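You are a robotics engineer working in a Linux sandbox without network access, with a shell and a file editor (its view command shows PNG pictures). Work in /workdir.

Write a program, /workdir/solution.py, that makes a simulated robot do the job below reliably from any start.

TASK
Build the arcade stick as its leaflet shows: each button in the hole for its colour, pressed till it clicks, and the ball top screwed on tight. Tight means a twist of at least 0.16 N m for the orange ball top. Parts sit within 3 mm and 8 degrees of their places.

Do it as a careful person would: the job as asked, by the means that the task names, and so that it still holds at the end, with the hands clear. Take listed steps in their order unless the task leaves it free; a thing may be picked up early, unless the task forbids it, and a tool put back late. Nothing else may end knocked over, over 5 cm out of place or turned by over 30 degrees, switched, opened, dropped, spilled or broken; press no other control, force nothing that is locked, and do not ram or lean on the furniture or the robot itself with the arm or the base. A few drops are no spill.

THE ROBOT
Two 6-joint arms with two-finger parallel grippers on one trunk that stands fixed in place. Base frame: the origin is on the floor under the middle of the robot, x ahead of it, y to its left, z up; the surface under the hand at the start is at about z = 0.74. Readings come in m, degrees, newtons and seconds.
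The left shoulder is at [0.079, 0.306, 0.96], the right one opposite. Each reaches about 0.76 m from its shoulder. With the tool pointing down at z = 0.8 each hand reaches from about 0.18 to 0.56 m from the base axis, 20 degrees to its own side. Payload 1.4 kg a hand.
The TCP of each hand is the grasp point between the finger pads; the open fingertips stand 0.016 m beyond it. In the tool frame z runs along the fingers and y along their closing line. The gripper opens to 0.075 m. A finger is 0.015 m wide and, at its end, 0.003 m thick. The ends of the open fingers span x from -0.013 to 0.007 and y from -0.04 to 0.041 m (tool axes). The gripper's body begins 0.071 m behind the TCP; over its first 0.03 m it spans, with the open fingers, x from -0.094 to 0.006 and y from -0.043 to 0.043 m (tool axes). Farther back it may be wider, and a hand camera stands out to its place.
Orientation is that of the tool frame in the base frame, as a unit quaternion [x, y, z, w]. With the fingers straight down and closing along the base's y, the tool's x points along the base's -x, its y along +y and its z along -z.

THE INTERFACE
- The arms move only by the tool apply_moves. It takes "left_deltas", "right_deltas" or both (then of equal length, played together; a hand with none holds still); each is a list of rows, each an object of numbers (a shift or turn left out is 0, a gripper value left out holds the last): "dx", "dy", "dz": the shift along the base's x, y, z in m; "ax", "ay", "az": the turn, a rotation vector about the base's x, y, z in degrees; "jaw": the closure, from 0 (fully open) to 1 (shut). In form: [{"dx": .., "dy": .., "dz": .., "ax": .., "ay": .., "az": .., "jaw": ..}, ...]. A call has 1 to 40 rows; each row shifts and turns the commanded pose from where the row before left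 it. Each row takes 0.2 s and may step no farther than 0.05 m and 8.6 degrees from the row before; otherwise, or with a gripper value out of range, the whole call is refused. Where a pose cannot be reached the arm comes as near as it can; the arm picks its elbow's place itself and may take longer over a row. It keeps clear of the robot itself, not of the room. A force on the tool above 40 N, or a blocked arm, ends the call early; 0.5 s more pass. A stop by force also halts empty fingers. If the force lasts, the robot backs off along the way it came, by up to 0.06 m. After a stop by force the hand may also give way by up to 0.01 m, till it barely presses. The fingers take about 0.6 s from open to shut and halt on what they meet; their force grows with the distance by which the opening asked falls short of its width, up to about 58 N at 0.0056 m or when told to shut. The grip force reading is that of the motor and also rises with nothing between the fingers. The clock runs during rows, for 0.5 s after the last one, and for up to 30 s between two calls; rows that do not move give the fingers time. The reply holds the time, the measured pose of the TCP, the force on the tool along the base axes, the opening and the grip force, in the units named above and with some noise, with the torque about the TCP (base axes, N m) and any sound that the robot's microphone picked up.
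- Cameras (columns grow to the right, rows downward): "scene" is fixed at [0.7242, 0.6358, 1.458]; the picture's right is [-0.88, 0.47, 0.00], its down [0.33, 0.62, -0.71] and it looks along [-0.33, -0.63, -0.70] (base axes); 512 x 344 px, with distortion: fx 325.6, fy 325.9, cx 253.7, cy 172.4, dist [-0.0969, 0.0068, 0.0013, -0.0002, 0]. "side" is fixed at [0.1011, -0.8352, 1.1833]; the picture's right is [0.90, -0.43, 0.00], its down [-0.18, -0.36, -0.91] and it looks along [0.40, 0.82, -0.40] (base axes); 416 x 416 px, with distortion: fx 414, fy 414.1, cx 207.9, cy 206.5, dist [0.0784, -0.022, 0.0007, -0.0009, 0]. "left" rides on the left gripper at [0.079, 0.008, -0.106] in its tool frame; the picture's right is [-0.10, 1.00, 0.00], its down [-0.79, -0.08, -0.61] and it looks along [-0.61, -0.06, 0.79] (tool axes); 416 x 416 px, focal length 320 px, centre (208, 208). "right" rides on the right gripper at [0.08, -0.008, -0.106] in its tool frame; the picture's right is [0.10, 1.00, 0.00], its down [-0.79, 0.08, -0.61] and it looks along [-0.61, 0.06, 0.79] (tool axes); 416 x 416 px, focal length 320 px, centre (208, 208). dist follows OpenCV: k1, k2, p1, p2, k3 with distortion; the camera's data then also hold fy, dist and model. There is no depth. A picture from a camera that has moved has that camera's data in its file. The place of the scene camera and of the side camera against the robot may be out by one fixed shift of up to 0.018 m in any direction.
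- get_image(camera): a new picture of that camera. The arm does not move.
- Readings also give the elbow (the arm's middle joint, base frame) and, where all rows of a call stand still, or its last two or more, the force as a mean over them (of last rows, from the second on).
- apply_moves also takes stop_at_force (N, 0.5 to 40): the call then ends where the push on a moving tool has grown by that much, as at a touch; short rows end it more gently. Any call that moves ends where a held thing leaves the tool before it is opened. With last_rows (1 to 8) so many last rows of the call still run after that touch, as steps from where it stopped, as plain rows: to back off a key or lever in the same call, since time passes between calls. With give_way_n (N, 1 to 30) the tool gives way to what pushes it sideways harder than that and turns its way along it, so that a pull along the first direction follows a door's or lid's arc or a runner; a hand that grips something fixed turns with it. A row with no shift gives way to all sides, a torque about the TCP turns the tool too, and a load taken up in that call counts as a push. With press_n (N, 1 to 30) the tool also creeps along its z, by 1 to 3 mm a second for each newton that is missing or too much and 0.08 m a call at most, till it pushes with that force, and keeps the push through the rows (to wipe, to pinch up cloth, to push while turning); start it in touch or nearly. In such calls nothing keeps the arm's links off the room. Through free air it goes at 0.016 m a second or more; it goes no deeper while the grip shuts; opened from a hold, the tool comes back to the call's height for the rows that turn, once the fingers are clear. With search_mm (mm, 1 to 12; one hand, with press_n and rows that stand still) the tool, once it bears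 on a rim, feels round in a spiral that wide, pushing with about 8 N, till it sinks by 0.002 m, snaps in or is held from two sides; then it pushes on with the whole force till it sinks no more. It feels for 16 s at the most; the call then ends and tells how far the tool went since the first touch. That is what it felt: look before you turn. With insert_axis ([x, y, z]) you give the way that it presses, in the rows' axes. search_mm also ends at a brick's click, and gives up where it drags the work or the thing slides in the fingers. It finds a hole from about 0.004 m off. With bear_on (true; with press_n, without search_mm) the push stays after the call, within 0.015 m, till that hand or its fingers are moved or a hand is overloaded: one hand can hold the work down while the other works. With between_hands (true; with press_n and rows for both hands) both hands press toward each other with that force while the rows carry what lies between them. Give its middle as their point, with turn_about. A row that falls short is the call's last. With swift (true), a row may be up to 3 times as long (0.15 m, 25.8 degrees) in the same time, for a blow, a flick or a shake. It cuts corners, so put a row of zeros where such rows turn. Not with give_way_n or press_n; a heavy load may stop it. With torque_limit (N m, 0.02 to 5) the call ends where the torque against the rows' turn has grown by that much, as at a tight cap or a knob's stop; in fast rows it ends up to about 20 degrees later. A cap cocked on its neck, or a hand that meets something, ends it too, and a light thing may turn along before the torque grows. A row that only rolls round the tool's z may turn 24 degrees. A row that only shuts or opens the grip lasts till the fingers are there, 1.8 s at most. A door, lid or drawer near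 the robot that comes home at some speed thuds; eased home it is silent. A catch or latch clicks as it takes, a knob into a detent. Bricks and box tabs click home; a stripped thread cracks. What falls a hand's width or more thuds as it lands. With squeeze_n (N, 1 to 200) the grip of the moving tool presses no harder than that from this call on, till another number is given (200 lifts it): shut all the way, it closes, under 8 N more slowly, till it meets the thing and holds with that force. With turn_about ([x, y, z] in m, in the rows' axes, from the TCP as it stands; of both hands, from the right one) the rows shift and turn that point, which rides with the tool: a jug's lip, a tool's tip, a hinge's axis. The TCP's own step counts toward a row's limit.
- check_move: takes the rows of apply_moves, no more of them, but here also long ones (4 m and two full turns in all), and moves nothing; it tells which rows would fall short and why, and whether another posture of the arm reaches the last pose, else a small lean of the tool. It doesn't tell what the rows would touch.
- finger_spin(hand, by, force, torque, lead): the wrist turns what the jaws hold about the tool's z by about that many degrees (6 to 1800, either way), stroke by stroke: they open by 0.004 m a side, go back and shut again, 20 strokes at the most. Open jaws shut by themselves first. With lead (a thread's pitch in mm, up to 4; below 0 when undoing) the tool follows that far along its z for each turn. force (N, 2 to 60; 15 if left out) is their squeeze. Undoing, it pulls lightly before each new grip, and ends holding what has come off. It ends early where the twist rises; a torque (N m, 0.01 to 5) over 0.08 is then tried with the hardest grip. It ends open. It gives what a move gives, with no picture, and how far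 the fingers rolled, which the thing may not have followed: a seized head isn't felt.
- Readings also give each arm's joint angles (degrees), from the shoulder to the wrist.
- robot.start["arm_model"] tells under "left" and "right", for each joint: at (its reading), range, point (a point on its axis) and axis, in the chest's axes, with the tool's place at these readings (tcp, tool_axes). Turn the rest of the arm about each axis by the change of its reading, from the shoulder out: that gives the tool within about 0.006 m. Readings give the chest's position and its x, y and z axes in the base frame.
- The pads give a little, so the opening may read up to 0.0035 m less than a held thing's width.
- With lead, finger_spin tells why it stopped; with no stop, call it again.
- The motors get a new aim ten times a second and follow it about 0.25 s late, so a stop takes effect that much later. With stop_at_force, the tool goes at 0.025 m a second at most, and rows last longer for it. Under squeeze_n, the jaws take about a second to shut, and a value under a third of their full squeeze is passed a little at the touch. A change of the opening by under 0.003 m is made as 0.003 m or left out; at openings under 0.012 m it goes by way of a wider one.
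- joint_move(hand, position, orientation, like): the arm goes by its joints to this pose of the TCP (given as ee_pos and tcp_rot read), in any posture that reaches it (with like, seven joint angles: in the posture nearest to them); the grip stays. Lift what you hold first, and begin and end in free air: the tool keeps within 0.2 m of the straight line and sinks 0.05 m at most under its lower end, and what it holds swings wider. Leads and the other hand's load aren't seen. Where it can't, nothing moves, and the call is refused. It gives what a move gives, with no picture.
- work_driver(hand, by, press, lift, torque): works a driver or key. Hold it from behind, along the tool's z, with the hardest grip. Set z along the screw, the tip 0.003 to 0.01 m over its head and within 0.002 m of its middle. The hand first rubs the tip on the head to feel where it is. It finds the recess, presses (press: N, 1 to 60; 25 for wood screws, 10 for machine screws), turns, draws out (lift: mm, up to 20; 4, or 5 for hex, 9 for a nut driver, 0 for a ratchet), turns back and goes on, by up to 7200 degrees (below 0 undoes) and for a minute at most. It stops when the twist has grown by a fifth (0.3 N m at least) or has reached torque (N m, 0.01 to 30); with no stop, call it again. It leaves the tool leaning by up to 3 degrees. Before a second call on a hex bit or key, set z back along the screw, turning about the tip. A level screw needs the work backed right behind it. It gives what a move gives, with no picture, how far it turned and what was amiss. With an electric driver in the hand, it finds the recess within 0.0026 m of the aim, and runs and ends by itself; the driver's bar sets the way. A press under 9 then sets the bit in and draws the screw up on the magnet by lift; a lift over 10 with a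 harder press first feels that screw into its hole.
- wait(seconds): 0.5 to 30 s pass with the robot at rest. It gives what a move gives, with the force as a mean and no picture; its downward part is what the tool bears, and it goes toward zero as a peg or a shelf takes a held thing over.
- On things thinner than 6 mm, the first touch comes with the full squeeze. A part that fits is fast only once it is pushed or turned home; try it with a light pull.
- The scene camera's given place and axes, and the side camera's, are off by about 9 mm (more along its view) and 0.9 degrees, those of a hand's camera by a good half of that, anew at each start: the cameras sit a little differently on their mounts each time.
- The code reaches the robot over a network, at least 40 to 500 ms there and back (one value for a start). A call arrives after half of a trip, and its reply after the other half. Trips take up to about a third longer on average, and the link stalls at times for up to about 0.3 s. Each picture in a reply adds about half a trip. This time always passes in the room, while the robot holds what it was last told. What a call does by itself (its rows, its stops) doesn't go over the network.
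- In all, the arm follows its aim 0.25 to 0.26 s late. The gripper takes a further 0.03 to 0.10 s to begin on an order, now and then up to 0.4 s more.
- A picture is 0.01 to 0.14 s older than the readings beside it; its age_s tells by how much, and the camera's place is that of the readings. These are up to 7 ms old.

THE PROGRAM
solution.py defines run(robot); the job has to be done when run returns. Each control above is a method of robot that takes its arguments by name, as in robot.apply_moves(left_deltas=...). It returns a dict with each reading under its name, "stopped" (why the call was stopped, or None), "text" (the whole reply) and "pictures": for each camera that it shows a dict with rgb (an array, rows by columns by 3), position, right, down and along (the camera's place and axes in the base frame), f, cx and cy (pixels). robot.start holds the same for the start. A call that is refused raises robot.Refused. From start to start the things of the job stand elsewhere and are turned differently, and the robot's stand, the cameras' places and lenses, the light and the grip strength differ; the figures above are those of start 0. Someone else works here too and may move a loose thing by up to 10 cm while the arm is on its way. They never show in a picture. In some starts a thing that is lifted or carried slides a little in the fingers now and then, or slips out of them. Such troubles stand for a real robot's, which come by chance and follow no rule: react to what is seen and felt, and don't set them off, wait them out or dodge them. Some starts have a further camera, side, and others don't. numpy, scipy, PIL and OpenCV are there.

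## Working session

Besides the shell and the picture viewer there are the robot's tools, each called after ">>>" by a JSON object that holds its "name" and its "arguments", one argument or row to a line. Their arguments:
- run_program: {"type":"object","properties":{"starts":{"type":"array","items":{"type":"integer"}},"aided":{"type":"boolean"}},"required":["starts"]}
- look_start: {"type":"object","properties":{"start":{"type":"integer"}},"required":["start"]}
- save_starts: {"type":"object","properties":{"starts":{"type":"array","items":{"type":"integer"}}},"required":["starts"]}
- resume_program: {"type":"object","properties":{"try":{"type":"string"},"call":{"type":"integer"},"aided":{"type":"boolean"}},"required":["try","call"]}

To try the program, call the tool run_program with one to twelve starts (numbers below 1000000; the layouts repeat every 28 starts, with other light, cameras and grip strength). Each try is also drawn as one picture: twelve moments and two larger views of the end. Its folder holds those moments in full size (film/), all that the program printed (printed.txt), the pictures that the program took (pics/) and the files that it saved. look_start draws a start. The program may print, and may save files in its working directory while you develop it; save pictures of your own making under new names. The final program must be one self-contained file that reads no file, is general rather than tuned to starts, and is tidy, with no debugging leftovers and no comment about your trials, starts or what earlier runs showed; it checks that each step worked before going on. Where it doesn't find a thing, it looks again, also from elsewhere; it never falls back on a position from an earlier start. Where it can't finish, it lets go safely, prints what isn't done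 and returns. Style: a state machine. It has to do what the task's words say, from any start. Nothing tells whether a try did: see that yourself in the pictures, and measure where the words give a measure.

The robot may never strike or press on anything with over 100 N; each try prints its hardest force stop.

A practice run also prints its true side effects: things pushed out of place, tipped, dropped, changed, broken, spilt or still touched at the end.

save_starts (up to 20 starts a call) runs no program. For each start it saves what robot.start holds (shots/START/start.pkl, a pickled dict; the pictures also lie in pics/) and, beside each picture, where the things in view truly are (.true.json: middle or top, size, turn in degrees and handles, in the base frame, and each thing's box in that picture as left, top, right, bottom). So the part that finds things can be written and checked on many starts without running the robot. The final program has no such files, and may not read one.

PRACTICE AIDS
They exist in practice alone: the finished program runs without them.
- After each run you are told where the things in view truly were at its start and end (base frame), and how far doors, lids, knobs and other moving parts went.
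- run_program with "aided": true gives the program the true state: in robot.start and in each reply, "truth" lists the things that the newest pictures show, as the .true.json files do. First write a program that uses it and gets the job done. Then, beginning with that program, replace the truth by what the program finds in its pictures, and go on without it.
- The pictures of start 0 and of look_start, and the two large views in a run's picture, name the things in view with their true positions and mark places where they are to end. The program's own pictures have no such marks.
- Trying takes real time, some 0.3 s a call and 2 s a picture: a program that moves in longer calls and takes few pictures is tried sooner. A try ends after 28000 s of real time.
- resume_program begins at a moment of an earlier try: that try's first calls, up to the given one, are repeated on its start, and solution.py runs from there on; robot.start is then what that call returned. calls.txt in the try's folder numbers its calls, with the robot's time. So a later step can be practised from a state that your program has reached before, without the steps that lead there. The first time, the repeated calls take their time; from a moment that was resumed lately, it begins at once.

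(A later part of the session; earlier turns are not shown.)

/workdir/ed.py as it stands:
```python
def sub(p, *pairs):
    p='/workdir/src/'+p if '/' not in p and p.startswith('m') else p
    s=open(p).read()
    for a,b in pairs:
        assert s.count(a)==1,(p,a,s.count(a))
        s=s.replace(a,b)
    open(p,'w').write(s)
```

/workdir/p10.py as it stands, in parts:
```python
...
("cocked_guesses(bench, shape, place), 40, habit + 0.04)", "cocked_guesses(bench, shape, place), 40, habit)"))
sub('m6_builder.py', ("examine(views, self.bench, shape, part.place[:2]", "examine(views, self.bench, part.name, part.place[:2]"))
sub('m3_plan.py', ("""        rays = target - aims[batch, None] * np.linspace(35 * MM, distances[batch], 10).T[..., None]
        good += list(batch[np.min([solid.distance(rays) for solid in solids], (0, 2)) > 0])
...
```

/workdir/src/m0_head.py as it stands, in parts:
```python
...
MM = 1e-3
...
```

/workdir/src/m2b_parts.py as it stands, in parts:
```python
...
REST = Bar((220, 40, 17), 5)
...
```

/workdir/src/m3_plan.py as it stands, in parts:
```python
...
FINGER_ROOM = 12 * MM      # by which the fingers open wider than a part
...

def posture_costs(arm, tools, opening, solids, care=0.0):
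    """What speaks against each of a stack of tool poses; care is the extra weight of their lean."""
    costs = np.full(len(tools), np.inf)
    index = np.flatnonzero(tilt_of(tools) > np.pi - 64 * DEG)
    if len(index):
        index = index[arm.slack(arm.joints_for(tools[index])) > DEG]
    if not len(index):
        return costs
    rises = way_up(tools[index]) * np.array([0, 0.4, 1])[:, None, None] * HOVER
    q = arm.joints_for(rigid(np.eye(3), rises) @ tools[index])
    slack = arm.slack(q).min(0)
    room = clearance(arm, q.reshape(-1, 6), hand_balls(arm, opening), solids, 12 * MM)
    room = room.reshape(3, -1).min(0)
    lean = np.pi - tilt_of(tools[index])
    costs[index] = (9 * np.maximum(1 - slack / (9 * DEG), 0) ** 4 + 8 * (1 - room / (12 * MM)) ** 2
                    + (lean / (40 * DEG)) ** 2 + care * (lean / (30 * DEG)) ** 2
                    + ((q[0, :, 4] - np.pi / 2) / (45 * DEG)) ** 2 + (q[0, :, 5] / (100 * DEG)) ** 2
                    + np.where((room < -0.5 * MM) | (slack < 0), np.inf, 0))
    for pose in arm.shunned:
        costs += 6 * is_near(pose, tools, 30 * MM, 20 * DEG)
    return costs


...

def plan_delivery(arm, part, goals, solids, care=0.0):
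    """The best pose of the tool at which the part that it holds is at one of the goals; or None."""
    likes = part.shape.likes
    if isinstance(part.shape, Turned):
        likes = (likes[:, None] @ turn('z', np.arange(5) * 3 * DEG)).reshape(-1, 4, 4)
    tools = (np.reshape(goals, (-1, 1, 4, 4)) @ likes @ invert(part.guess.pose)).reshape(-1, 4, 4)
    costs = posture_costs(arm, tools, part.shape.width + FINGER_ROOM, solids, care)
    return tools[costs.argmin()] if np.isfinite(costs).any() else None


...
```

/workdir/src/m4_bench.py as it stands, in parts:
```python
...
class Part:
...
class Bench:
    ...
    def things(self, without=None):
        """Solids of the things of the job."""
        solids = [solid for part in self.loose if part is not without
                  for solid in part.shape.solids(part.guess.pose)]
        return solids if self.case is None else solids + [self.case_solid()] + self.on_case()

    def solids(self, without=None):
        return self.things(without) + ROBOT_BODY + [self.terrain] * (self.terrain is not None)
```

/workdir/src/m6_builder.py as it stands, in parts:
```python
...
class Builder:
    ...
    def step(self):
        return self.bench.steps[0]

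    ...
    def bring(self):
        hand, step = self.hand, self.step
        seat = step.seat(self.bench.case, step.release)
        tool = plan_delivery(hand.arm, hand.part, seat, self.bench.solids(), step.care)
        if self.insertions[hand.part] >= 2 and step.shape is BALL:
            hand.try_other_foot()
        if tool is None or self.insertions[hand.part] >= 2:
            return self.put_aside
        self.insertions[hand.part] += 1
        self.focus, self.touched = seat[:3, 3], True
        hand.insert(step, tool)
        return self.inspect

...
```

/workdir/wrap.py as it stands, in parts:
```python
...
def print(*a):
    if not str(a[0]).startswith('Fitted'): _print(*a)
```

```bash
cd /workdir && export OMP_NUM_THREADS=1; cat > e1.py <<'E'
from ed import sub
sub('m3_plan.py',
('''def posture_costs(arm, tools, opening, solids, care=0.0):
    """What speaks against each of a stack of tool poses; care is the extra weight of their lean."""
''','''def posture_costs(arm, tools, opening, solids, care=0.0, overlap=0.5 * MM):
    """What speaks against each of a stack of tool poses. care is the extra weight of their lean,
    overlap how far the balls that cover the hand may reach into things."""
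'''),
('np.where((room < -0.5 * MM) | (slack < 0), np.inf, 0))','np.where((room < -overlap) | (slack < 0), np.inf, 0))'),
('''def plan_delivery(arm, part, goals, solids, care=0.0):
''','''def plan_delivery(arm, part, goals, solids, care=0.0, overlap=3 * MM):
'''),
('''part.shape.width + FINGER_ROOM, solids, care)
    return tools[costs.argmin()]''','''part.shape.width + FINGER_ROOM, solids, care, overlap)
    return tools[costs.argmin()]'''))
sub('m6_builder.py',
('''self.bench.solids(), step.care)
        if self.insertions''','''self.bench.solids(), step.care, MM / 2)
        if self.insertions'''))
E
python3 e1.py; python3 lint.py; python3 t150.py | tail -1; sed -n 1,187p src/m0_head.py
```

```text
unused globals {'run', '_', 'button_step'}
unused attrs set()
unused methods set()
long [] trailing [] lines 2885 blank3 0
actual [inf inf] [-45.026  16.991] [-8.734 -0.609] 67 0 inf
"""Builds the arcade stick as its leaflet shows.

The program is a state machine (see Builder). It finds the case, calibrates the arms against
the rings printed on it, surveys the table for the parts, and then fits them in the leaflet's
order. Every part is measured before it is taken, in the hand, and once more where it sits.
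Lengths are in metres and angles in radians, unless a name or a factor says otherwise.
"""
import copy
import itertools
from collections import Counter
from dataclasses import dataclass
from functools import cache, cached_property, reduce

import cv2
import numpy as np
from scipy import ndimage
from scipy.spatial.transform import Rotation

MM = 1e-3
DEG = np.pi / 180
UP = np.array([0.0, 0.0, 1.0])
SIDES = ('left', 'right')

# The case, in its own frame: origin in the middle of its top, x toward the buttons and
# y toward the stripes.
TABLE = 0.74
CASE_HALF = np.array([150, 100]) * MM
CASE_HEIGHT = 56 * MM
STICK = np.array([-95, 15]) * MM
SMALL_HOLES = np.array([(-125, 77), (-60, 77)]) * MM
BIG_HOLES = np.array([(-5, 22), (36, 34), (77, 34), (118, 26),
                      (-5, -20), (36, -8), (77, -8), (118, -16)]) * MM
PEGS = np.array([(-80, -74), (80, -74)]) * MM
RINGS = ([(c, 15.55 * MM) for c in SMALL_HOLES] + [(c, 18.55 * MM) for c in BIG_HOLES]
         + [(STICK, 33.65 * MM)])
RING_MIDDLES = np.array([(*middle, 0) for middle, _ in RINGS])
STRIPES = np.array([(-30, 141, 90.3, 5), (-20, 141, 81, 3.5)]) * MM   # x from, x to, y, width


# ---------------------------------------------------------------------------------------------
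# Rigid transforms, as (stacks of) 4 x 4 matrices

def rigid(rotation, position):
    rotation, position = np.asarray(rotation, float), np.asarray(position, float)
    pose = np.zeros(np.broadcast_shapes(rotation.shape[:-2], position.shape[:-1]) + (4, 4))
    pose[..., :3, :3], pose[..., :3, 3], pose[..., 3, 3] = rotation, position, 1
    return pose


def shift(x=0.0, y=0.0, z=0.0):
    return rigid(np.eye(3), np.stack(np.broadcast_arrays(x, y, z), -1))


def turn(axis, angle):
    """A turn about the axis 'x', 'y' or 'z'."""
    i, j = {'x': (1, 2), 'y': (2, 0), 'z': (0, 1)}[axis]
    pose = np.tile(np.eye(4), np.shape(angle) + (1, 1))
    pose[..., i, i] = pose[..., j, j] = np.cos(angle)
    pose[..., j, i], pose[..., i, j] = np.sin(angle), -np.sin(angle)
    return pose


def invert(pose):
    back = np.swapaxes(pose[..., :3, :3], -1, -2)
    return rigid(back, -(back @ pose[..., :3, 3:])[..., 0])


def carry(pose, points):
    """Points (n x 3) taken along by a pose, or by each of a stack of poses."""
    return points @ np.swapaxes(pose[..., :3, :3], -1, -2) + pose[..., None, :3, 3]


def displaced(pose, step):
    """The pose, shifted by step[:3] and turned about its own origin by step[3:] (base axes)."""
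    step = np.asarray(step, float)
    spin = Rotation.from_rotvec(step[..., 3:].reshape(-1, 3)).as_matrix()
    spin = spin.reshape(step.shape[:-1] + (3, 3))
    return rigid(spin @ pose[..., :3, :3], pose[..., :3, 3] + step[..., :3])


def step_between(start, end):
    """The step for which displaced(start, step) is end."""
    spin = end[..., :3, :3] @ np.swapaxes(start[..., :3, :3], -1, -2)
    angles = Rotation.from_matrix(spin.reshape(-1, 3, 3)).as_rotvec()
    return np.concatenate([end[..., :3, 3] - start[..., :3, 3],
                           angles.reshape(spin.shape[:-1])], -1)


def length(vectors):
    return np.linalg.norm(vectors, axis=-1)


def unit(vectors):
    return vectors / (length(vectors)[..., None] + 1e-12)


def is_near(first, second, distance, angle):
    return length(step_between(first, second) / np.repeat([distance, angle], 3)) < 1


def tilt_of(pose):
    """The angle between a pose's z and the vertical."""
    return np.arccos(np.clip(pose[..., 2, 2], -1, 1))


def bearing(vector):
    return np.arctan2(vector[..., 1], vector[..., 0])


def cross_matrix(v):
    return np.array([[0, -v[2], v[1]], [v[2], 0, -v[0]], [-v[1], v[0], 0]])


def transfer(source, target):
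    """Maps a step about the point source to the same motion as a step about the point target."""
    matrix = np.eye(6)
    matrix[:3, 3:] = -cross_matrix(np.asarray(target) - source)
    return matrix


def columns(*spreads):
    """Steps (as columns) along and about the base's axes, one for each spread that is not zero."""
    return np.diag(spreads)[:, np.nonzero(spreads)[0]]


@dataclass
class Guess:
    """A pose, with the steps (as columns; one standard deviation each) by which it may be off."""
    pose: np.ndarray
    doubt: np.ndarray

    def carried(self, pose):
        return Guess(pose @ self.pose, np.kron(np.eye(2), pose[:3, :3]) @ self.doubt)

    def widened(self, *doubts):
        vectors, values, _ = np.linalg.svd(np.hstack((self.doubt,) + doubts), full_matrices=False)
        return Guess(self.pose, (vectors * values)[:, values > 1e-7])


FINGERS_DOWN = turn('y', np.pi)


def tool_pose(position, heading, pitch):
    """The tool, with its fingers leaning by pitch from straight down toward the heading."""
    return rigid(np.eye(3), position) @ turn('z', heading) @ turn('y', -pitch) @ FINGERS_DOWN


@dataclass
class Solid:
    """A box (three half sizes) or a drum along z (radius, half height) round its pose's origin."""
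    pose: np.ndarray
    half: tuple

    def distance(self, points):
        local = abs((points - self.pose[:3, 3]) @ self.pose[:3, :3])
        if len(self.half) == 2:
            local = np.stack([np.hypot(local[..., 0], local[..., 1]), local[..., 2]], -1)
        beyond = local - self.half
        return length(np.maximum(beyond, 0)) + np.minimum(beyond.max(-1), 0)

    def corners(self):
        if len(self.half) == 3:
            return carry(self.pose, box_corners(np.negative(self.half), self.half))
        radius, height = self.half
        return carry(self.pose, np.vstack([circle(radius, z, 16) for z in (-height, height)]))

    @cached_property
    def bounds(self):
        return np.array([self.corners().min(0), self.corners().max(0)])


def box_corners(low, high):
    return np.array(list(itertools.product(*zip(low, high))), float)


def circle(radius, height, count):
    angle = np.linspace(0, 2 * np.pi, count, endpoint=False)
    return np.c_[radius * np.cos(angle), radius * np.sin(angle), np.full(count, height)]


def drum(pose, radius, low, high):
    return Solid(pose @ shift(z=(low + high) / 2), (radius, (high - low) / 2))


def block(pose, low, high):
    low, high = np.array(low), np.array(high)
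    return Solid(pose @ shift(*(low + high) / 2), tuple((high - low) / 2))
```

```bash
cd /workdir && cat src/m1_arm.py src/m4_bench.py
```

```text
# ---------------------------------------------------------------------------------------------
# The arms: kinematics, calibration and motion

LEAST_BEND = 14 * DEG      # with a straighter elbow, the arm does not come to rest


class Chain:
    """The nominal kinematics of an arm. Points in the arm's plane are complex: reach + i height."""

    def __init__(self, start, side):
        model = start['arm_model'][side]
        joints = [0, 1, 3, 4, 5, 6]
        chest = rigid(np.transpose(start['chest axes']), start['chest position'])
        points = carry(chest, np.array(model['point'])[joints])
        sense = np.array([-np.sign(model['axis'][0][2]), 1, 1, 1, 1, 1])
        at = np.array(model['at'])[joints] * sense * DEG
        axis = chest[:3, :3] @ model['axis'][5]
        wrist = points[4] + axis * ((points[5] - points[4]) @ axis)
        self.limits = np.sort(np.array(model['range'])[joints].T * sense * DEG, axis=0)
        self.base = points[0] * [1, 1, 0]
        flat = carry(turn('z', at[0]), np.vstack([points[1:4], wrist]) - self.base) @ [1, 0, 1j]
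        self.shoulder = flat[0]
        self.links = np.diff(flat) * np.exp(1j * np.cumsum(at[1:4]))
        self.straight = np.angle(self.links[1] / self.links[0])    # the elbow's angle at full reach
        self.span = abs(self.links[:2]).sum()
        self.first_pose = chest @ rigid(np.transpose(model['tool_axes']), model['tcp'])
        self.hand = -carry(invert(self.first_pose), wrist[None])[0]

    def flat_joints(self, q):
        """The elbow, the forearm's end and the wrist's middle in the arm's plane."""
        return self.shoulder + np.cumsum(self.links * np.exp(-1j * np.cumsum(q[..., 1:4], -1)), -1)

    def joint_places(self, q):
        flat, heading = self.flat_joints(q), -q[..., :1]
        return self.base + np.stack([flat.real * np.cos(heading), flat.real * np.sin(heading),
                                     flat.imag], -1)

    def forward(self, q):
        return (rigid(np.eye(3), self.joint_places(q)[..., 2, :]) @ turn('z', -q[..., 0])
                @ turn('y', q[..., 1:4].sum(-1) - np.pi) @ turn('x', q[..., 4] - np.pi / 2)
                @ turn('z', q[..., 5]) @ FINGERS_DOWN @ shift(*self.hand))

    def inverse(self, pose, least_bend=0.0):
        """The joint angles for a pose; out of reach, those with the elbow at its least bend."""
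        wrist = pose[..., :3, 3] - pose[..., :3, :3] @ self.hand - self.base
        q1 = -np.arctan2(wrist[..., 1], wrist[..., 0])
        m = turn('z', q1) @ pose @ FINGERS_DOWN
        total = np.arctan2(m[..., 0, 2], m[..., 2, 2]) + np.pi
        q5 = np.pi / 2 - np.arcsin(np.clip(m[..., 1, 2], -1, 1))
        q6 = np.arctan2(m[..., 1, 0], m[..., 1, 1])
        upper, fore, last = self.links
        span = length(wrist[..., :2]) + 1j * wrist[..., 2] - last * np.exp(-1j * total)
        span = span - self.shoulder
        bend = (abs(span) ** 2 - abs(upper) ** 2 - abs(fore) ** 2) / (2 * abs(upper * fore))
        q3 = self.straight + np.arccos(np.clip(bend, -1, np.cos(least_bend)))
        q2 = np.angle((upper + fore * np.exp(-1j * q3)) / span)
        return np.stack([q1, q2, q3, total - q2 - q3, q5, q6], -1)

    def fold(self, q):
        """The share of its full span that the arm loses by the bend of its elbow."""
        return 1 - np.cos((q[..., 2] - self.straight) / 2)

    def refolded(self, q, fold):
        """The joint angles with another fold, which moves the hand along the line of the arm."""
        upper, fore = abs(self.links[:2]) / self.span
        change = self.straight + 2 * np.arccos(1 - fold) - q[..., 2]
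        return q + change[..., None] * [0, -fore, 1, -upper, 0, 0]

    def slack(self, q):
        """How far the joints are from their limits, and the elbow from being nearly straight."""
        to_limits = np.minimum(q - self.limits[0], self.limits[1] - q).min(-1)
        return np.minimum(to_limits, (q[..., 2] - self.straight - LEAST_BEND) / 2)

    def gravity(self, q):
        """Rough torques (N m) of the arm's weight on its joints 2 to 5."""
        elbow, forearm, wrist = np.moveaxis(self.flat_joints(q).real, -1, 0)
        lean, roll = q[..., 1:4].sum(-1), q[..., 4]
        hand = wrist + 0.069 * np.sin(lean) * np.sin(roll)
        joints = [self.shoulder.real, elbow, forearm]
        masses = [(1.0, (joints[0] + elbow) / 2), (0.9, (elbow + forearm) / 2),
                  (0.4, (forearm + wrist) / 2), (1.05, hand)]
        torques = [sum(m * (r - joints[k]) for m, r in masses[k:]) for k in range(3)]
        return 9.81 * np.stack(torques + [-1.05 * 0.069 * np.cos(lean) * np.cos(roll)], -1)


# What lies between an arm's readings and its true pose: a step of its base, offsets of its six
# joints, the give of joints 2 to 5 per N m, and a step of its camera on the tool.
BASE, OFFSETS, GIVE, MOUNT = slice(0, 6), slice(6, 12), slice(12, 16), slice(16, 22)
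ERROR_MEAN = np.r_[0, 0, 0, 0, -0.9 * DEG, 0, np.zeros(6),
                   np.array([0.05, 0.02, 0.33, 0.65]) * DEG, np.zeros(6)]
ERROR_SPREAD = np.r_[[4 * MM] * 3, np.array([0.25, 0.4, 0.4]) * DEG,
                     np.array([0.4, 0.5, 0.4, 3.3, 1.8, 3.0, 0.02, 0.04, 0.12, 0.15]) * DEG,
                     [5 * MM] * 3, [0.5 * DEG] * 3]
UNMODELLED = np.r_[[0.4 * MM] * 3, [0.07 * DEG] * 3]
BACKLASH = 0.1 * DEG
CAMERA_PLACES = {'left': (0.0795, 0.0078, -0.1063), 'right': (0.0795, -0.0078, -0.1063)}
PICTURE_SAG = 0.7 * MM
STIFFNESS = np.array([80, 80, 80, 10, 10, 10])   # of the joints' servos, N m per radian


class Arm:
    """One arm. Poses are true ones unless they are called readings."""

    def __init__(self, link, side):
        self.link, self.side = link, side
        self.chain = Chain(link.state, side)
        camera = camera_pose(link.state['pictures'][side])
        on_tool = invert(self.chain.first_pose) @ camera
        self.given_mount = rigid(on_tool[:3, :3], CAMERA_PLACES[side])
        # The pictures give the camera's place with a small, fixed offset against the readings.
        # What is left of a larger one lies along the camera's view, and turns with the tool.
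        offset = (camera - self.chain.first_pose @ self.given_mount)[:3, 3]
        ahead = (offset[2] + PICTURE_SAG) / camera[2, 2]
        ahead = ahead if ahead > 0.6 * MM else 0.0
        self.picture_mount = self.given_mount @ shift(0, 0, ahead)
        self.picture_offset = offset - ahead * camera[:3, 2]
        self.pivot = tool_pose(self.chain.base + [0.29, 0, 0.8], 0, 0)
        self.errors, self.error_spread = ERROR_MEAN.copy(), np.diag(ERROR_SPREAD)
        self.sightings, self.finger_fit, self.calibrated = [], None, False
        self.gains = np.ones(3)        # for the camera's red, green and blue
        self.command, self.in_step = self.reading, False
        self.shunned = []      # poses of the tool at which something has gone wrong

    # -- the error model

    def bent(self, q, errors):
        give = errors[..., GIVE] * self.chain.gravity(q)
        return q + errors[..., OFFSETS] + np.pad(give, [(0, 0)] * (give.ndim - 1) + [(1, 1)])

    def base_pose(self, errors):
        """The arm's base, which is set so that the tool is about right at the pivot."""
        there = self.chain.forward(self.bent(self.chain.inverse(self.pivot), errors))
        return (displaced(rigid(np.eye(3), self.pivot[:3, 3]), errors[..., BASE])
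                @ rigid(np.eye(3), -there[..., :3, 3]))

    def strain(self, q, base):
        """The shift of the base along the arm, as a share of its span. The elbow has to make up
        for it, so the hand stays short of its readings as the elbow gets straight."""
        end = self.chain.joint_places(q)[..., 1, :]
        moved = (base[..., :3, :3] @ end[..., None])[..., 0] + base[..., :3, 3]
        along = unit(end - self.chain.base - self.chain.shoulder.imag * UP)
        return 0.9 * abs(((moved - end) * along).sum(-1)) / self.chain.span

    def true_pose(self, q, errors=None, strained=1.0):
        errors = self.errors if errors is None else errors
        base, q = self.base_pose(errors), self.bent(q, errors)
        fold = self.chain.fold(q)
        fold = fold + strained * self.strain(q, base) ** 2 / (4 * np.maximum(fold, 0.005))
        return base @ self.chain.forward(self.chain.refolded(q, fold))

    def joints_for(self, pose):
        """The joint readings at which the tool truly has the pose."""
        base = self.base_pose(self.errors)
        wanted = self.chain.inverse(invert(base) @ pose)
        fold, strain = self.chain.fold(wanted), self.strain(wanted, base)
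        fold = (fold + np.sqrt(np.maximum(fold ** 2 - strain ** 2, 0))) / 2
        wanted = self.chain.refolded(wanted, fold)
        q = wanted - self.errors[OFFSETS]
        for _ in range(2):
            q = q + wanted - self.bent(q, self.errors)
        return q

    def slack(self, q):
        bent = self.bent(q, self.errors)
        farthest = 2 * np.arccos(1 - self.strain(bent, self.base_pose(self.errors)) / 2)
        bend = bent[..., 2] - self.chain.straight - np.maximum(farthest, 10 * DEG)
        return np.minimum(self.chain.slack(q), bend / 2)

    def mount(self, errors=None):
        return displaced(self.given_mount, (self.errors if errors is None else errors)[..., MOUNT])

    def camera(self, q, errors=None):
        return self.true_pose(q, errors) @ self.mount(errors)

    def play(self, q):
        """Steps of the camera (as columns) that the error model cannot foresee."""
        camera, tool = self.camera(q)[:3, 3], self.true_pose(q)[:3, 3]
        stretch = np.r_[self.true_pose(q, strained=1.25)[:3, 3] - tool, 0, 0, 0]
        return np.c_[transfer(tool, camera) * UNMODELLED, stretch,
                     transfer(self.chain.base, camera)[:, 5] * BACKLASH]

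    def doubt(self, q):
        """Steps of the camera (as columns) that span all that is unknown about its pose."""
        trials = self.camera(q, self.errors + 0.1 * self.error_spread.T)
        return np.c_[10 * step_between(self.camera(q), trials).T, self.play(q)]

    def calibrate(self, case, case_spread):
        """Fits the errors to the sightings of case and fingers; returns the case's pose."""
        q = np.array([s.q for s in self.sightings])
        seen = case @ np.array([s.camera for s in self.sightings])
        weights = np.array([np.linalg.inv(np.linalg.cholesky(s.noise)) for s in self.sightings])
        spread = np.r_[ERROR_SPREAD, case_spread]
        mean = np.r_[ERROR_MEAN, np.zeros(6)]

        def misfits(x):
            x = x * spread + mean
            moved = displaced(case, x[:, None, 22:]) @ invert(case) @ seen
            steps = step_between(moved, self.camera(q, x[:, None, :22]))
            steps = (weights @ steps[..., None])[..., 0]
            if self.finger_fit is None:
                return steps
            mount, weight = self.finger_fit
            fingers = step_between(mount, self.mount(x[:, :22])) @ weight.T
            return np.concatenate([steps, fingers[:, None]], 1)

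        x = np.zeros(len(mean))
        for tolerance in (1e4, 1e4, 100, 30, 30, 30):
            trials = misfits(x + 1e-3 * np.eye(len(x) + 1, len(x), -1))
            trust = 1 / np.sqrt(1 + (trials[0] ** 2).sum(-1, keepdims=True) / tolerance)
            slope = ((trials[1:] - trials[0]) * trust / 1e-3).reshape(len(x), -1)
            information = slope @ slope.T + np.eye(len(x))
            x = x - np.linalg.solve(information, slope @ (trials[0] * trust).ravel() + x)
        self.errors = (x * spread + mean)[:22]
        self.error_spread = ERROR_SPREAD[:, None] * np.linalg.cholesky(
            np.linalg.inv(information)[:22, :22])
        self.misfits = length(trials[0])
        self.calibrated = (self.misfits < 4).sum() > max(5, 0.7 * len(self.misfits))
        return displaced(case, x[22:] * case_spread)

    # -- readings

    def read(self, name):
        return self.link.state[f'{self.side}_{name}']

    @property
    def reading(self):
        return rigid(Rotation.from_quat(self.read('tcp_rot')).as_matrix(), self.read('ee_pos'))

    @property
    def q(self):
        return self.chain.inverse(self.reading)

    @property
    def pose(self):
        return self.true_pose(self.q)

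    @property
    def opening(self):
        return self.read('gripper_width')

    # -- motion

    def rows(self, steps, opening=None, **options):
        """Plays steps of the commanded pose; returns why they were stopped, if they were.

        The robot rounds each row, so what is lost in one is made up in the next.
        """
        rows, wanted, command = [], self.command, self.command
        for step in steps:
            wanted = displaced(wanted, step)
            reachable = self.chain.forward(self.chain.inverse(wanted, LEAST_BEND))
            row = np.rint(step_between(command, reachable) / ROW_UNITS / ROW_GRAIN) * ROW_GRAIN
            command = displaced(command, row * ROW_UNITS)
            rows.append(dict(zip(('dx', 'dy', 'dz', 'ax', 'ay', 'az'), row.round(4).tolist())))
        if opening is not None:
            rows[0]['jaw'] = float(np.clip(1 - opening / FULL_OPENING, 0, 1))
        for first in range(0, len(rows), 40):
            reply = self.link.call('apply_moves', **{f'{self.side}_deltas': rows[first:first + 40]},
                                   **options)
            stopped = reply['stopped'] or 'out of reach' in reply['text'] and 'falls short'
            if stopped:
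                self.command, self.in_step = self.reading, False
                return stopped
        self.command = command
        return None

    def get_in_step(self):
        """In free air, makes the robot's commanded pose and the one kept here the same again."""
        if not self.in_step:
            self.command = self.reading
            self.link.call('joint_move', hand=self.side, position=self.read('ee_pos'),
                           orientation=self.read('tcp_rot'), like=self.read('joint angles'))
            self.in_step = True

    def follow(self, path, stride=40 * MM, swing=7 * DEG, **options):
        """Goes through the joint readings of the path."""
        steps, last = [], self.command
        for pose in self.chain.forward(np.atleast_2d(path)):
            step = step_between(last, pose)
            count = int(max(length(step[:3]) / stride, length(step[3:]) / swing)) + 1
            steps += [step / count] * count
            last = pose
        return self.rows(steps, **options)

    def go(self, pose, **options):
        """Commands a pose nearby; friction leaves the tool a little short of it."""
        return self.follow(self.joints_for(pose), **options)

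    def descend(self, pose, up=UP, **options):
        """Goes on down slowly, first on to the line that leads up from the pose. The tool keeps
        its lag, so it ends at the pose."""
        step = step_between(self.reading, self.chain.forward(self.joints_for(pose)))
        count = max(int(abs(step[2]) / (2.5 * MM)), 1) + 1
        level = step - np.r_[up * step[2] / up[2], 0, 0, 0]
        early = min(count, int(max(length(level[:3]) / (2 * MM), length(level[3:]) / DEG)) + 1)
        steps = [(step - level) / count + level * (k < early) / early for k in range(count)]
        return self.rows(steps, **options)

    def bear(self, poses, forces, **options):
        """Goes through poses at which the tool is held up, and pushes there with the forces."""
        q = self.joints_for(poses)
        nudged = self.chain.forward(q[:, None] + 1e-4 * np.eye(6))[..., :3, 3]
        levers = (nudged - self.chain.forward(q)[:, None, :3, 3]) / 1e-4
        torques = (levers @ np.asarray(forces)[..., None])[..., 0]
        return self.follow(q + torques / STIFFNESS, **options)

    def grip(self, opening, **options):
        """Works the fingers where the tool is, with no pull left in the joints."""
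        lag = step_between(self.command, self.reading)
        count = int(max(length(lag[:3]) / (30 * MM), length(lag[3:]) / (7 * DEG))) + 1
        self.rows([lag / count] * count)
        return self.rows([np.zeros(6)], opening=opening, **options)


ROW_UNITS = np.array([1, 1, 1, DEG, DEG, DEG])
ROW_GRAIN = np.repeat([1e-4, 0.01], 3)
FULL_OPENING = 75 * MM


class Link:
    """The robot, with its newest readings and what its microphone has picked up."""

    def __init__(self, robot):
        self.robot, self.state, self.sounds = robot, dict(robot.start), []

    def call(self, name, **arguments):
        reply = getattr(self.robot, name)(**arguments)
        self.state.update(reply)
        if reply.get('heard'):
            self.sounds.append(str(reply['heard']))
        return reply


# ---------------------------------------------------------------------------------------------
# The job, and what is known about the things on the table

@dataclass
class Step:
    """A step of the leaflet. Heights are those of the part's foot above the case's top."""
    name: str
    shape: Shape
    place: np.ndarray
    home: float
    rims: tuple            # the heights at which the part has to slip into or over something
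    release: float         # the height at which it is let go
    care: float            # how much a leaning tool is to be avoided
    leeway: float = 0.0    # how far it stays short of home till it is pressed or screwed

    def seat(self, case, height=None):
        return case @ shift(*self.place, self.home if height is None else height)


def button_step(colour, shape, place):
    return Step(f'{colour} button', shape, place, -21 * MM, (0.0,), -10 * MM, 1.0, MM)


SHAFT_TIP, SHAFT_SHOULDER = 42 * MM, 32 * MM
STEPS = (
    [button_step(*step) for step in zip(('white', 'purple'), [SMALL_BUTTON] * 2, SMALL_HOLES)]
    + [button_step(colour, BIG_BUTTON, place) for colour, place in zip(
        ('red', 'yellow', 'green', 'blue', 'green', 'blue', 'red', 'yellow'), BIG_HOLES)]
    + [Step('shaft cover', COVER, STICK, 0.0, (SHAFT_TIP, SHAFT_SHOULDER), 12 * MM, 4.0),
       Step('dust washer', WASHER, STICK, 0.0, (COVER.height,), 12 * MM, 4.0),
       Step('ball top', BALL, STICK, SHAFT_SHOULDER, (SHAFT_TIP,), 36 * MM, 4.0, 5 * MM),
       Step('palm rest', REST, PEGS.mean(0), 0.0, (6 * MM,), 0.0, 2.0)])
SHAPES = {step.name: step.shape for step in STEPS}


@dataclass(eq=False)
class Part:
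    name: str
    shape: Shape
    guess: Guess
    studied: bool = False      # whether it has been looked at from close by where it lies

    @property
    def place(self):
        return carry(self.guess.pose, self.shape.middle[None])[0]


ARM_BASES = np.array([(0.06, 0.3), (0.06, -0.3)])
PLATFORM = block(np.eye(4), (-0.11, -0.43, 0.80), (0.168, 0.43, 0.877))
ROBOT_BODY = ([PLATFORM, drum(shift(-0.08), 0.05, 0.87, 1.6)]
              + [drum(shift(*base), 0.068, 0.87, 1.0) for base in ARM_BASES])


class Bench:
    """The case, the parts fitted to it, the loose parts and whatever else is in the way."""

    def __init__(self):
        self.case, self.fitted, self.loose = None, [], []
        self.terrain = self.rack = None       # the rack is the washer's pose on its rails
        self.firm = False                     # the map's cells at which the table is sure to be

    @property
    def steps(self):
        """The steps that are still to do."""
        return STEPS[len(self.fitted):]

    def missing(self):
        """The names of the parts that are needed and whose places are not known."""
        needed = Counter(step.name for step in self.steps)
        return list((needed - Counter(part.name for part in self.loose)).elements())

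    def with_case(self, case):
        other = copy.copy(self)
        other.case = case
        return other

    def on_case(self):
        """Solids of what stands on the case."""
        solids = [drum(self.case @ shift(*STICK), 4.5 * MM, 0, SHAFT_TIP)]
        solids += [drum(self.case @ shift(*peg), 4 * MM, 0, 8 * MM) for peg in PEGS]
        return solids + [solid for step in self.fitted
                         for solid in step.shape.solids(step.seat(self.case))]

    def is_taken(self, solids):
        """Whether a fitted part reaches well into any of the solids."""
        return any(solid.distance(carry(step.seat(self.case), step.shape.hull())).min() < -5 * MM
                   for step in self.fitted for solid in solids)

    def case_solid(self):
        return block(self.case, np.r_[-CASE_HALF, -CASE_HEIGHT], np.r_[CASE_HALF, 0])

    def things(self, without=None):
        """Solids of the things of the job."""
        solids = [solid for part in self.loose if part is not without
                  for solid in part.shape.solids(part.guess.pose)]
        return solids if self.case is None else solids + [self.case_solid()] + self.on_case()

    def solids(self, without=None):
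        return self.things(without) + ROBOT_BODY + [self.terrain] * (self.terrain is not None)
```

```bash
cd /workdir && export OMP_NUM_THREADS=1; cat >> t150.py <<'E'
print(plan_delivery(arm, Part(part.name, REST, inside), T.spot, sol))
E
python3 t150.py | tail -4; ls runs/069_start296 | head -30; cat gb.sh; cat g2.py; cat wrap.py | head -120
```

```text
[[-0.663  0.643  0.383  0.333]
 [ 0.557  0.766 -0.321 -0.202]
 [-0.5   -0.    -0.866  0.756]
 [ 0.     0.     0.     1.   ]]
calls.txt
film
film.png
fits.pkl
log.pkl
pics
printed.txt
snaps.pkl
solution.py
trace.txt
cd /workdir; cat src/m*.py wrap.py $1 > solution.py && python3 -c "import solution"
def main(R):
    b = Builder(R); b.run(); return b

import pickle, time, traceback, io, os
np.set_printoptions(precision=2, suppress=True, linewidth=170)
mm = lambda d: (np.array(d) * 1e3).round(1)
class Logged:
    def __init__(s, robot): s.r = robot; s.start = robot.start; s.Refused = robot.Refused; s.log = [('start', None, robot.start)]; s.off = 0
    def __getattr__(s, n):
        def f(**k):
            try: r = getattr(s.r, n)(**k)
            except s.Refused as e: s.log.append((n, k, {'text': 'REFUSED ' + str(e)})); raise
            s.log.append((n, k, dict(r, pictures={c: {a: b for a, b in p.items() if a != 'rgb'} for c, p in r.get('pictures', {}).items()}))); return r
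        return f
    def n(s): return len(s.log) - 1 + s.off
    def dump(s): pickle.dump(s.log, open('log.pkl', 'wb'))
def name_of(t):
    n = t['name']
    return n.replace('small ', '').replace('arcade ', '') if 'button' in n else next((k for k in ('shaft cover', 'dust washer', 'ball top', 'palm rest') if k in n), None)
SHARED = STEPS + [BIG_BUTTON, SMALL_BUTTON, COVER, WASHER, BALL, REST, BIG_BUTTON.head, SMALL_BUTTON.head, BOARD]
class Pk(pickle.Pickler):
    def persistent_id(s, o):
        if isinstance(o, Link): return 'link'
        if isinstance(o, type) and o.__module__ == Link.__module__: return o.__name__
        if isinstance(o, (Step, Shape)): return next(k for k, x in enumerate(SHARED) if x is o)
class Up(pickle.Unpickler):
    def persistent_load(s, k): return s.link if k == 'link' else globals()[k] if isinstance(k, str) else SHARED[k]
def freeze(o): f = io.BytesIO(); Pk(f).dump(o); return f.getvalue()
def thaw(b, link): u = Up(io.BytesIO(b)); u.link = link; return u.load()
FITS, TRACE, SNAPS = [], [], {}
def note(*a): TRACE.append('%d %s' % (ROBOT.n(), ' '.join(map(str, a))))
_look = Hand.look
def look(s): v = _look(s); v.n = ROBOT.n(); return v
Hand.look = look
_fit_part = fit_part
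def fit_part(view, shape, guess, draws=30, blur=np.zeros((6, 0))):
    f = _fit_part(view, shape, guess, draws, blur)
    if STATE not in ('take_stock',): FITS.append(dict(i=getattr(view, 'n', 0), side=view.arm.side, state=STATE, pose=view.pose, tool=view.tool, opening=view.opening, shape=next(k for k, x in enumerate(SHARED) if x is shape), guess=(guess.pose, guess.doubt), blur=blur, draws=draws, fit=f.pose, doubt=f.doubt, seen=f.seen, score=f.score, surprise=f.surprise))
    return f
STATE = ''
_has = has_colour
def has_colour(view, points, colour, bg):
    r = _has(view, points, colour, bg)
    inside = cv2.fillConvexPoly(0 * view.hidden, cv2.convexHull(np.int32(view.project(points))), 1); around = cv2.dilate(inside, np.ones((25, 25))) - inside
    inside, around = (view.rgb[mask > view.hidden] for mask in (inside, around))
    if len(inside) and len(around): logs = np.log(np.median(inside, 0) + 8); note('   colour', colour, r, (logs[::2] - logs[1]).round(2), '%.2f' % (logs.mean() - np.log(np.percentile(around, 30) + 8)))
    return r
_follow = Arm.follow
def follow(s, path, **k):
    r = _follow(s, path, **k)
    if r and 'torque_limit' in k:
        T = ROBOT.get_image(camera='scene').get('truth') or []
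        note('   stop', r[:60], [(t['yaw'], t['foot_top_z'][0]) for t in T if 'ball' in t['name'] or 'case' in t['name']]); YAWS.append([t['yaw'] for t in T if 'ball' in t['name']])
    return r
Arm.follow = follow; YAWS = []
def traced(name):
    f = getattr(Builder, name)
    def g(s):
        global STATE
        STATE = name; n0, t0, k0 = ROBOT.n(), time.time(), len(FITS)
        if name in ('choose', 'secure', 'recover', 'bring', 'plan') or name == 'take_stock':
            d = dict(s.__dict__, views=[]); tr = s.bench.terrain
            if tr is not None:
                if not hasattr(tr, 'key'): tr.key = len(SNAPS); SNAPS['terrain', tr.key] = freeze(tr)
                s.bench.terrain = tr.key
            SNAPS[n0, name] = freeze(d); s.bench.terrain = tr
        out = ''
        try: return f(s)
        except Exception as e: out = 'SETBACK ' + str(e)[:150]; raise
        finally:
            if name == 'plan' and s.transfer and not out: out = '%s cost %.1f lean %.0f %s' % (s.transfer.arm.side, s.transfer.cost, 180 - tilt_of(s.transfer.take) / DEG, 'direct' if s.transfer.spot is None else 'spot')
            if name == 'choose' and s.bench.steps: out = '=== ' + s.step.name + ' ' + out
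            if ROBOT.n() > n0 or out: TRACE.append('%d-%d %s %.0fs %s %s' % (n0, ROBOT.n(), name, time.time() - t0, ' '.join('%.2f/%.1f' % (x['score'], x['surprise']) for x in FITS[k0:][-6:]), out))
    setattr(Builder, name, g)
for n in 'look_around find_case calibrate take_stock hunt clear_way choose study plan make_room pick hand_over put_aside bring inspect secure press screw tick_off recover reassess search finish'.split(): traced(n)
def verdict(b):
    T = b.link.call('get_image', camera='scene').get('truth')
    if not T: return 'no truth'
    if 'side' in ROBOT.start['pictures']: T = T + b.link.call('get_image', camera='side')['truth']
    c = next(t for t in T if 'case' in t['name']); case = shift(*c['centre'][:2], 0.796) @ turn('z', c['yaw'] * DEG); bad = []; worst = 0
    for st in STEPS:
        want = st.seat(case)[:3, 3] + st.shape.height / 2 * UP
        L = [(length(t['centre'] - want), t['tilt']) for t in T if name_of(t) == st.name]
        d, tilt = min(L, default=(9, 0))
        if d > 0.0032 or min(tilt, 180 - tilt) > 6: bad.append('%s %.0f/%d' % (st.name, d * 1e3, tilt))
        else: worst = max(worst, d)
    return 'off: %s; worst of the rest %.1f' % (bad[:4], worst * 1e3)
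def run(robot):
    global ROBOT
    R = ROBOT = Logged(robot); t0 = time.time(); b = None
    try:
        b = main(R)
    finally:
        R.dump(); pickle.dump(FITS, open('fits.pkl', 'wb')); pickle.dump(SNAPS, open('snaps.pkl', 'wb')); open('trace.txt', 'w').write('\n'.join(TRACE) + '\n')
def resumed(R, run, call, name):
    S = pickle.load(open(f'/workdir/runs/{run}/snaps.pkl', 'rb')); first = pickle.load(open(f'/workdir/runs/{run}/log.pkl', 'rb'))[0][2]
    now = R.start; R.start = {**first, **now, 'pictures': first['pictures']}; R.log[0] = ('start', None, R.start); R.off = call
    b = Builder.__new__(Builder); link = Link(R); b.__dict__.update(thaw(S[call, name], link))
    if b.bench.terrain is not None: b.bench.terrain = thaw(S['terrain', b.bench.terrain], link); del b.bench.terrain.key; t = b.bench.terrain; t.bounds = np.r_[MAP_CORNER, TABLE] + np.outer([0, 2 * CELL], t.field.shape)
    b.bench.__dict__.setdefault('firm', getattr(b.bench.terrain, 'firm', False))
    if b.bench.rack is not None and b.bench.rack.ndim == 1: b.bench.rack = shift(*b.bench.rack)
    for h in b.hands: h.__dict__.setdefault('target', None); h.arm.__dict__.setdefault('gains', np.ones(3))
    return b
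def go(b, state):
    first = b.look_around
    def once(): del b.look_around; return state
    b.look_around = once; b.run()
_print = print
def print(*a):
    if not str(a[0]).startswith('Fitted'): _print(*a)
```

```bash
cd /workdir && cp -r src old/src_ctx17a && sh gb.sh g2.py
```

```text
(no output)
```

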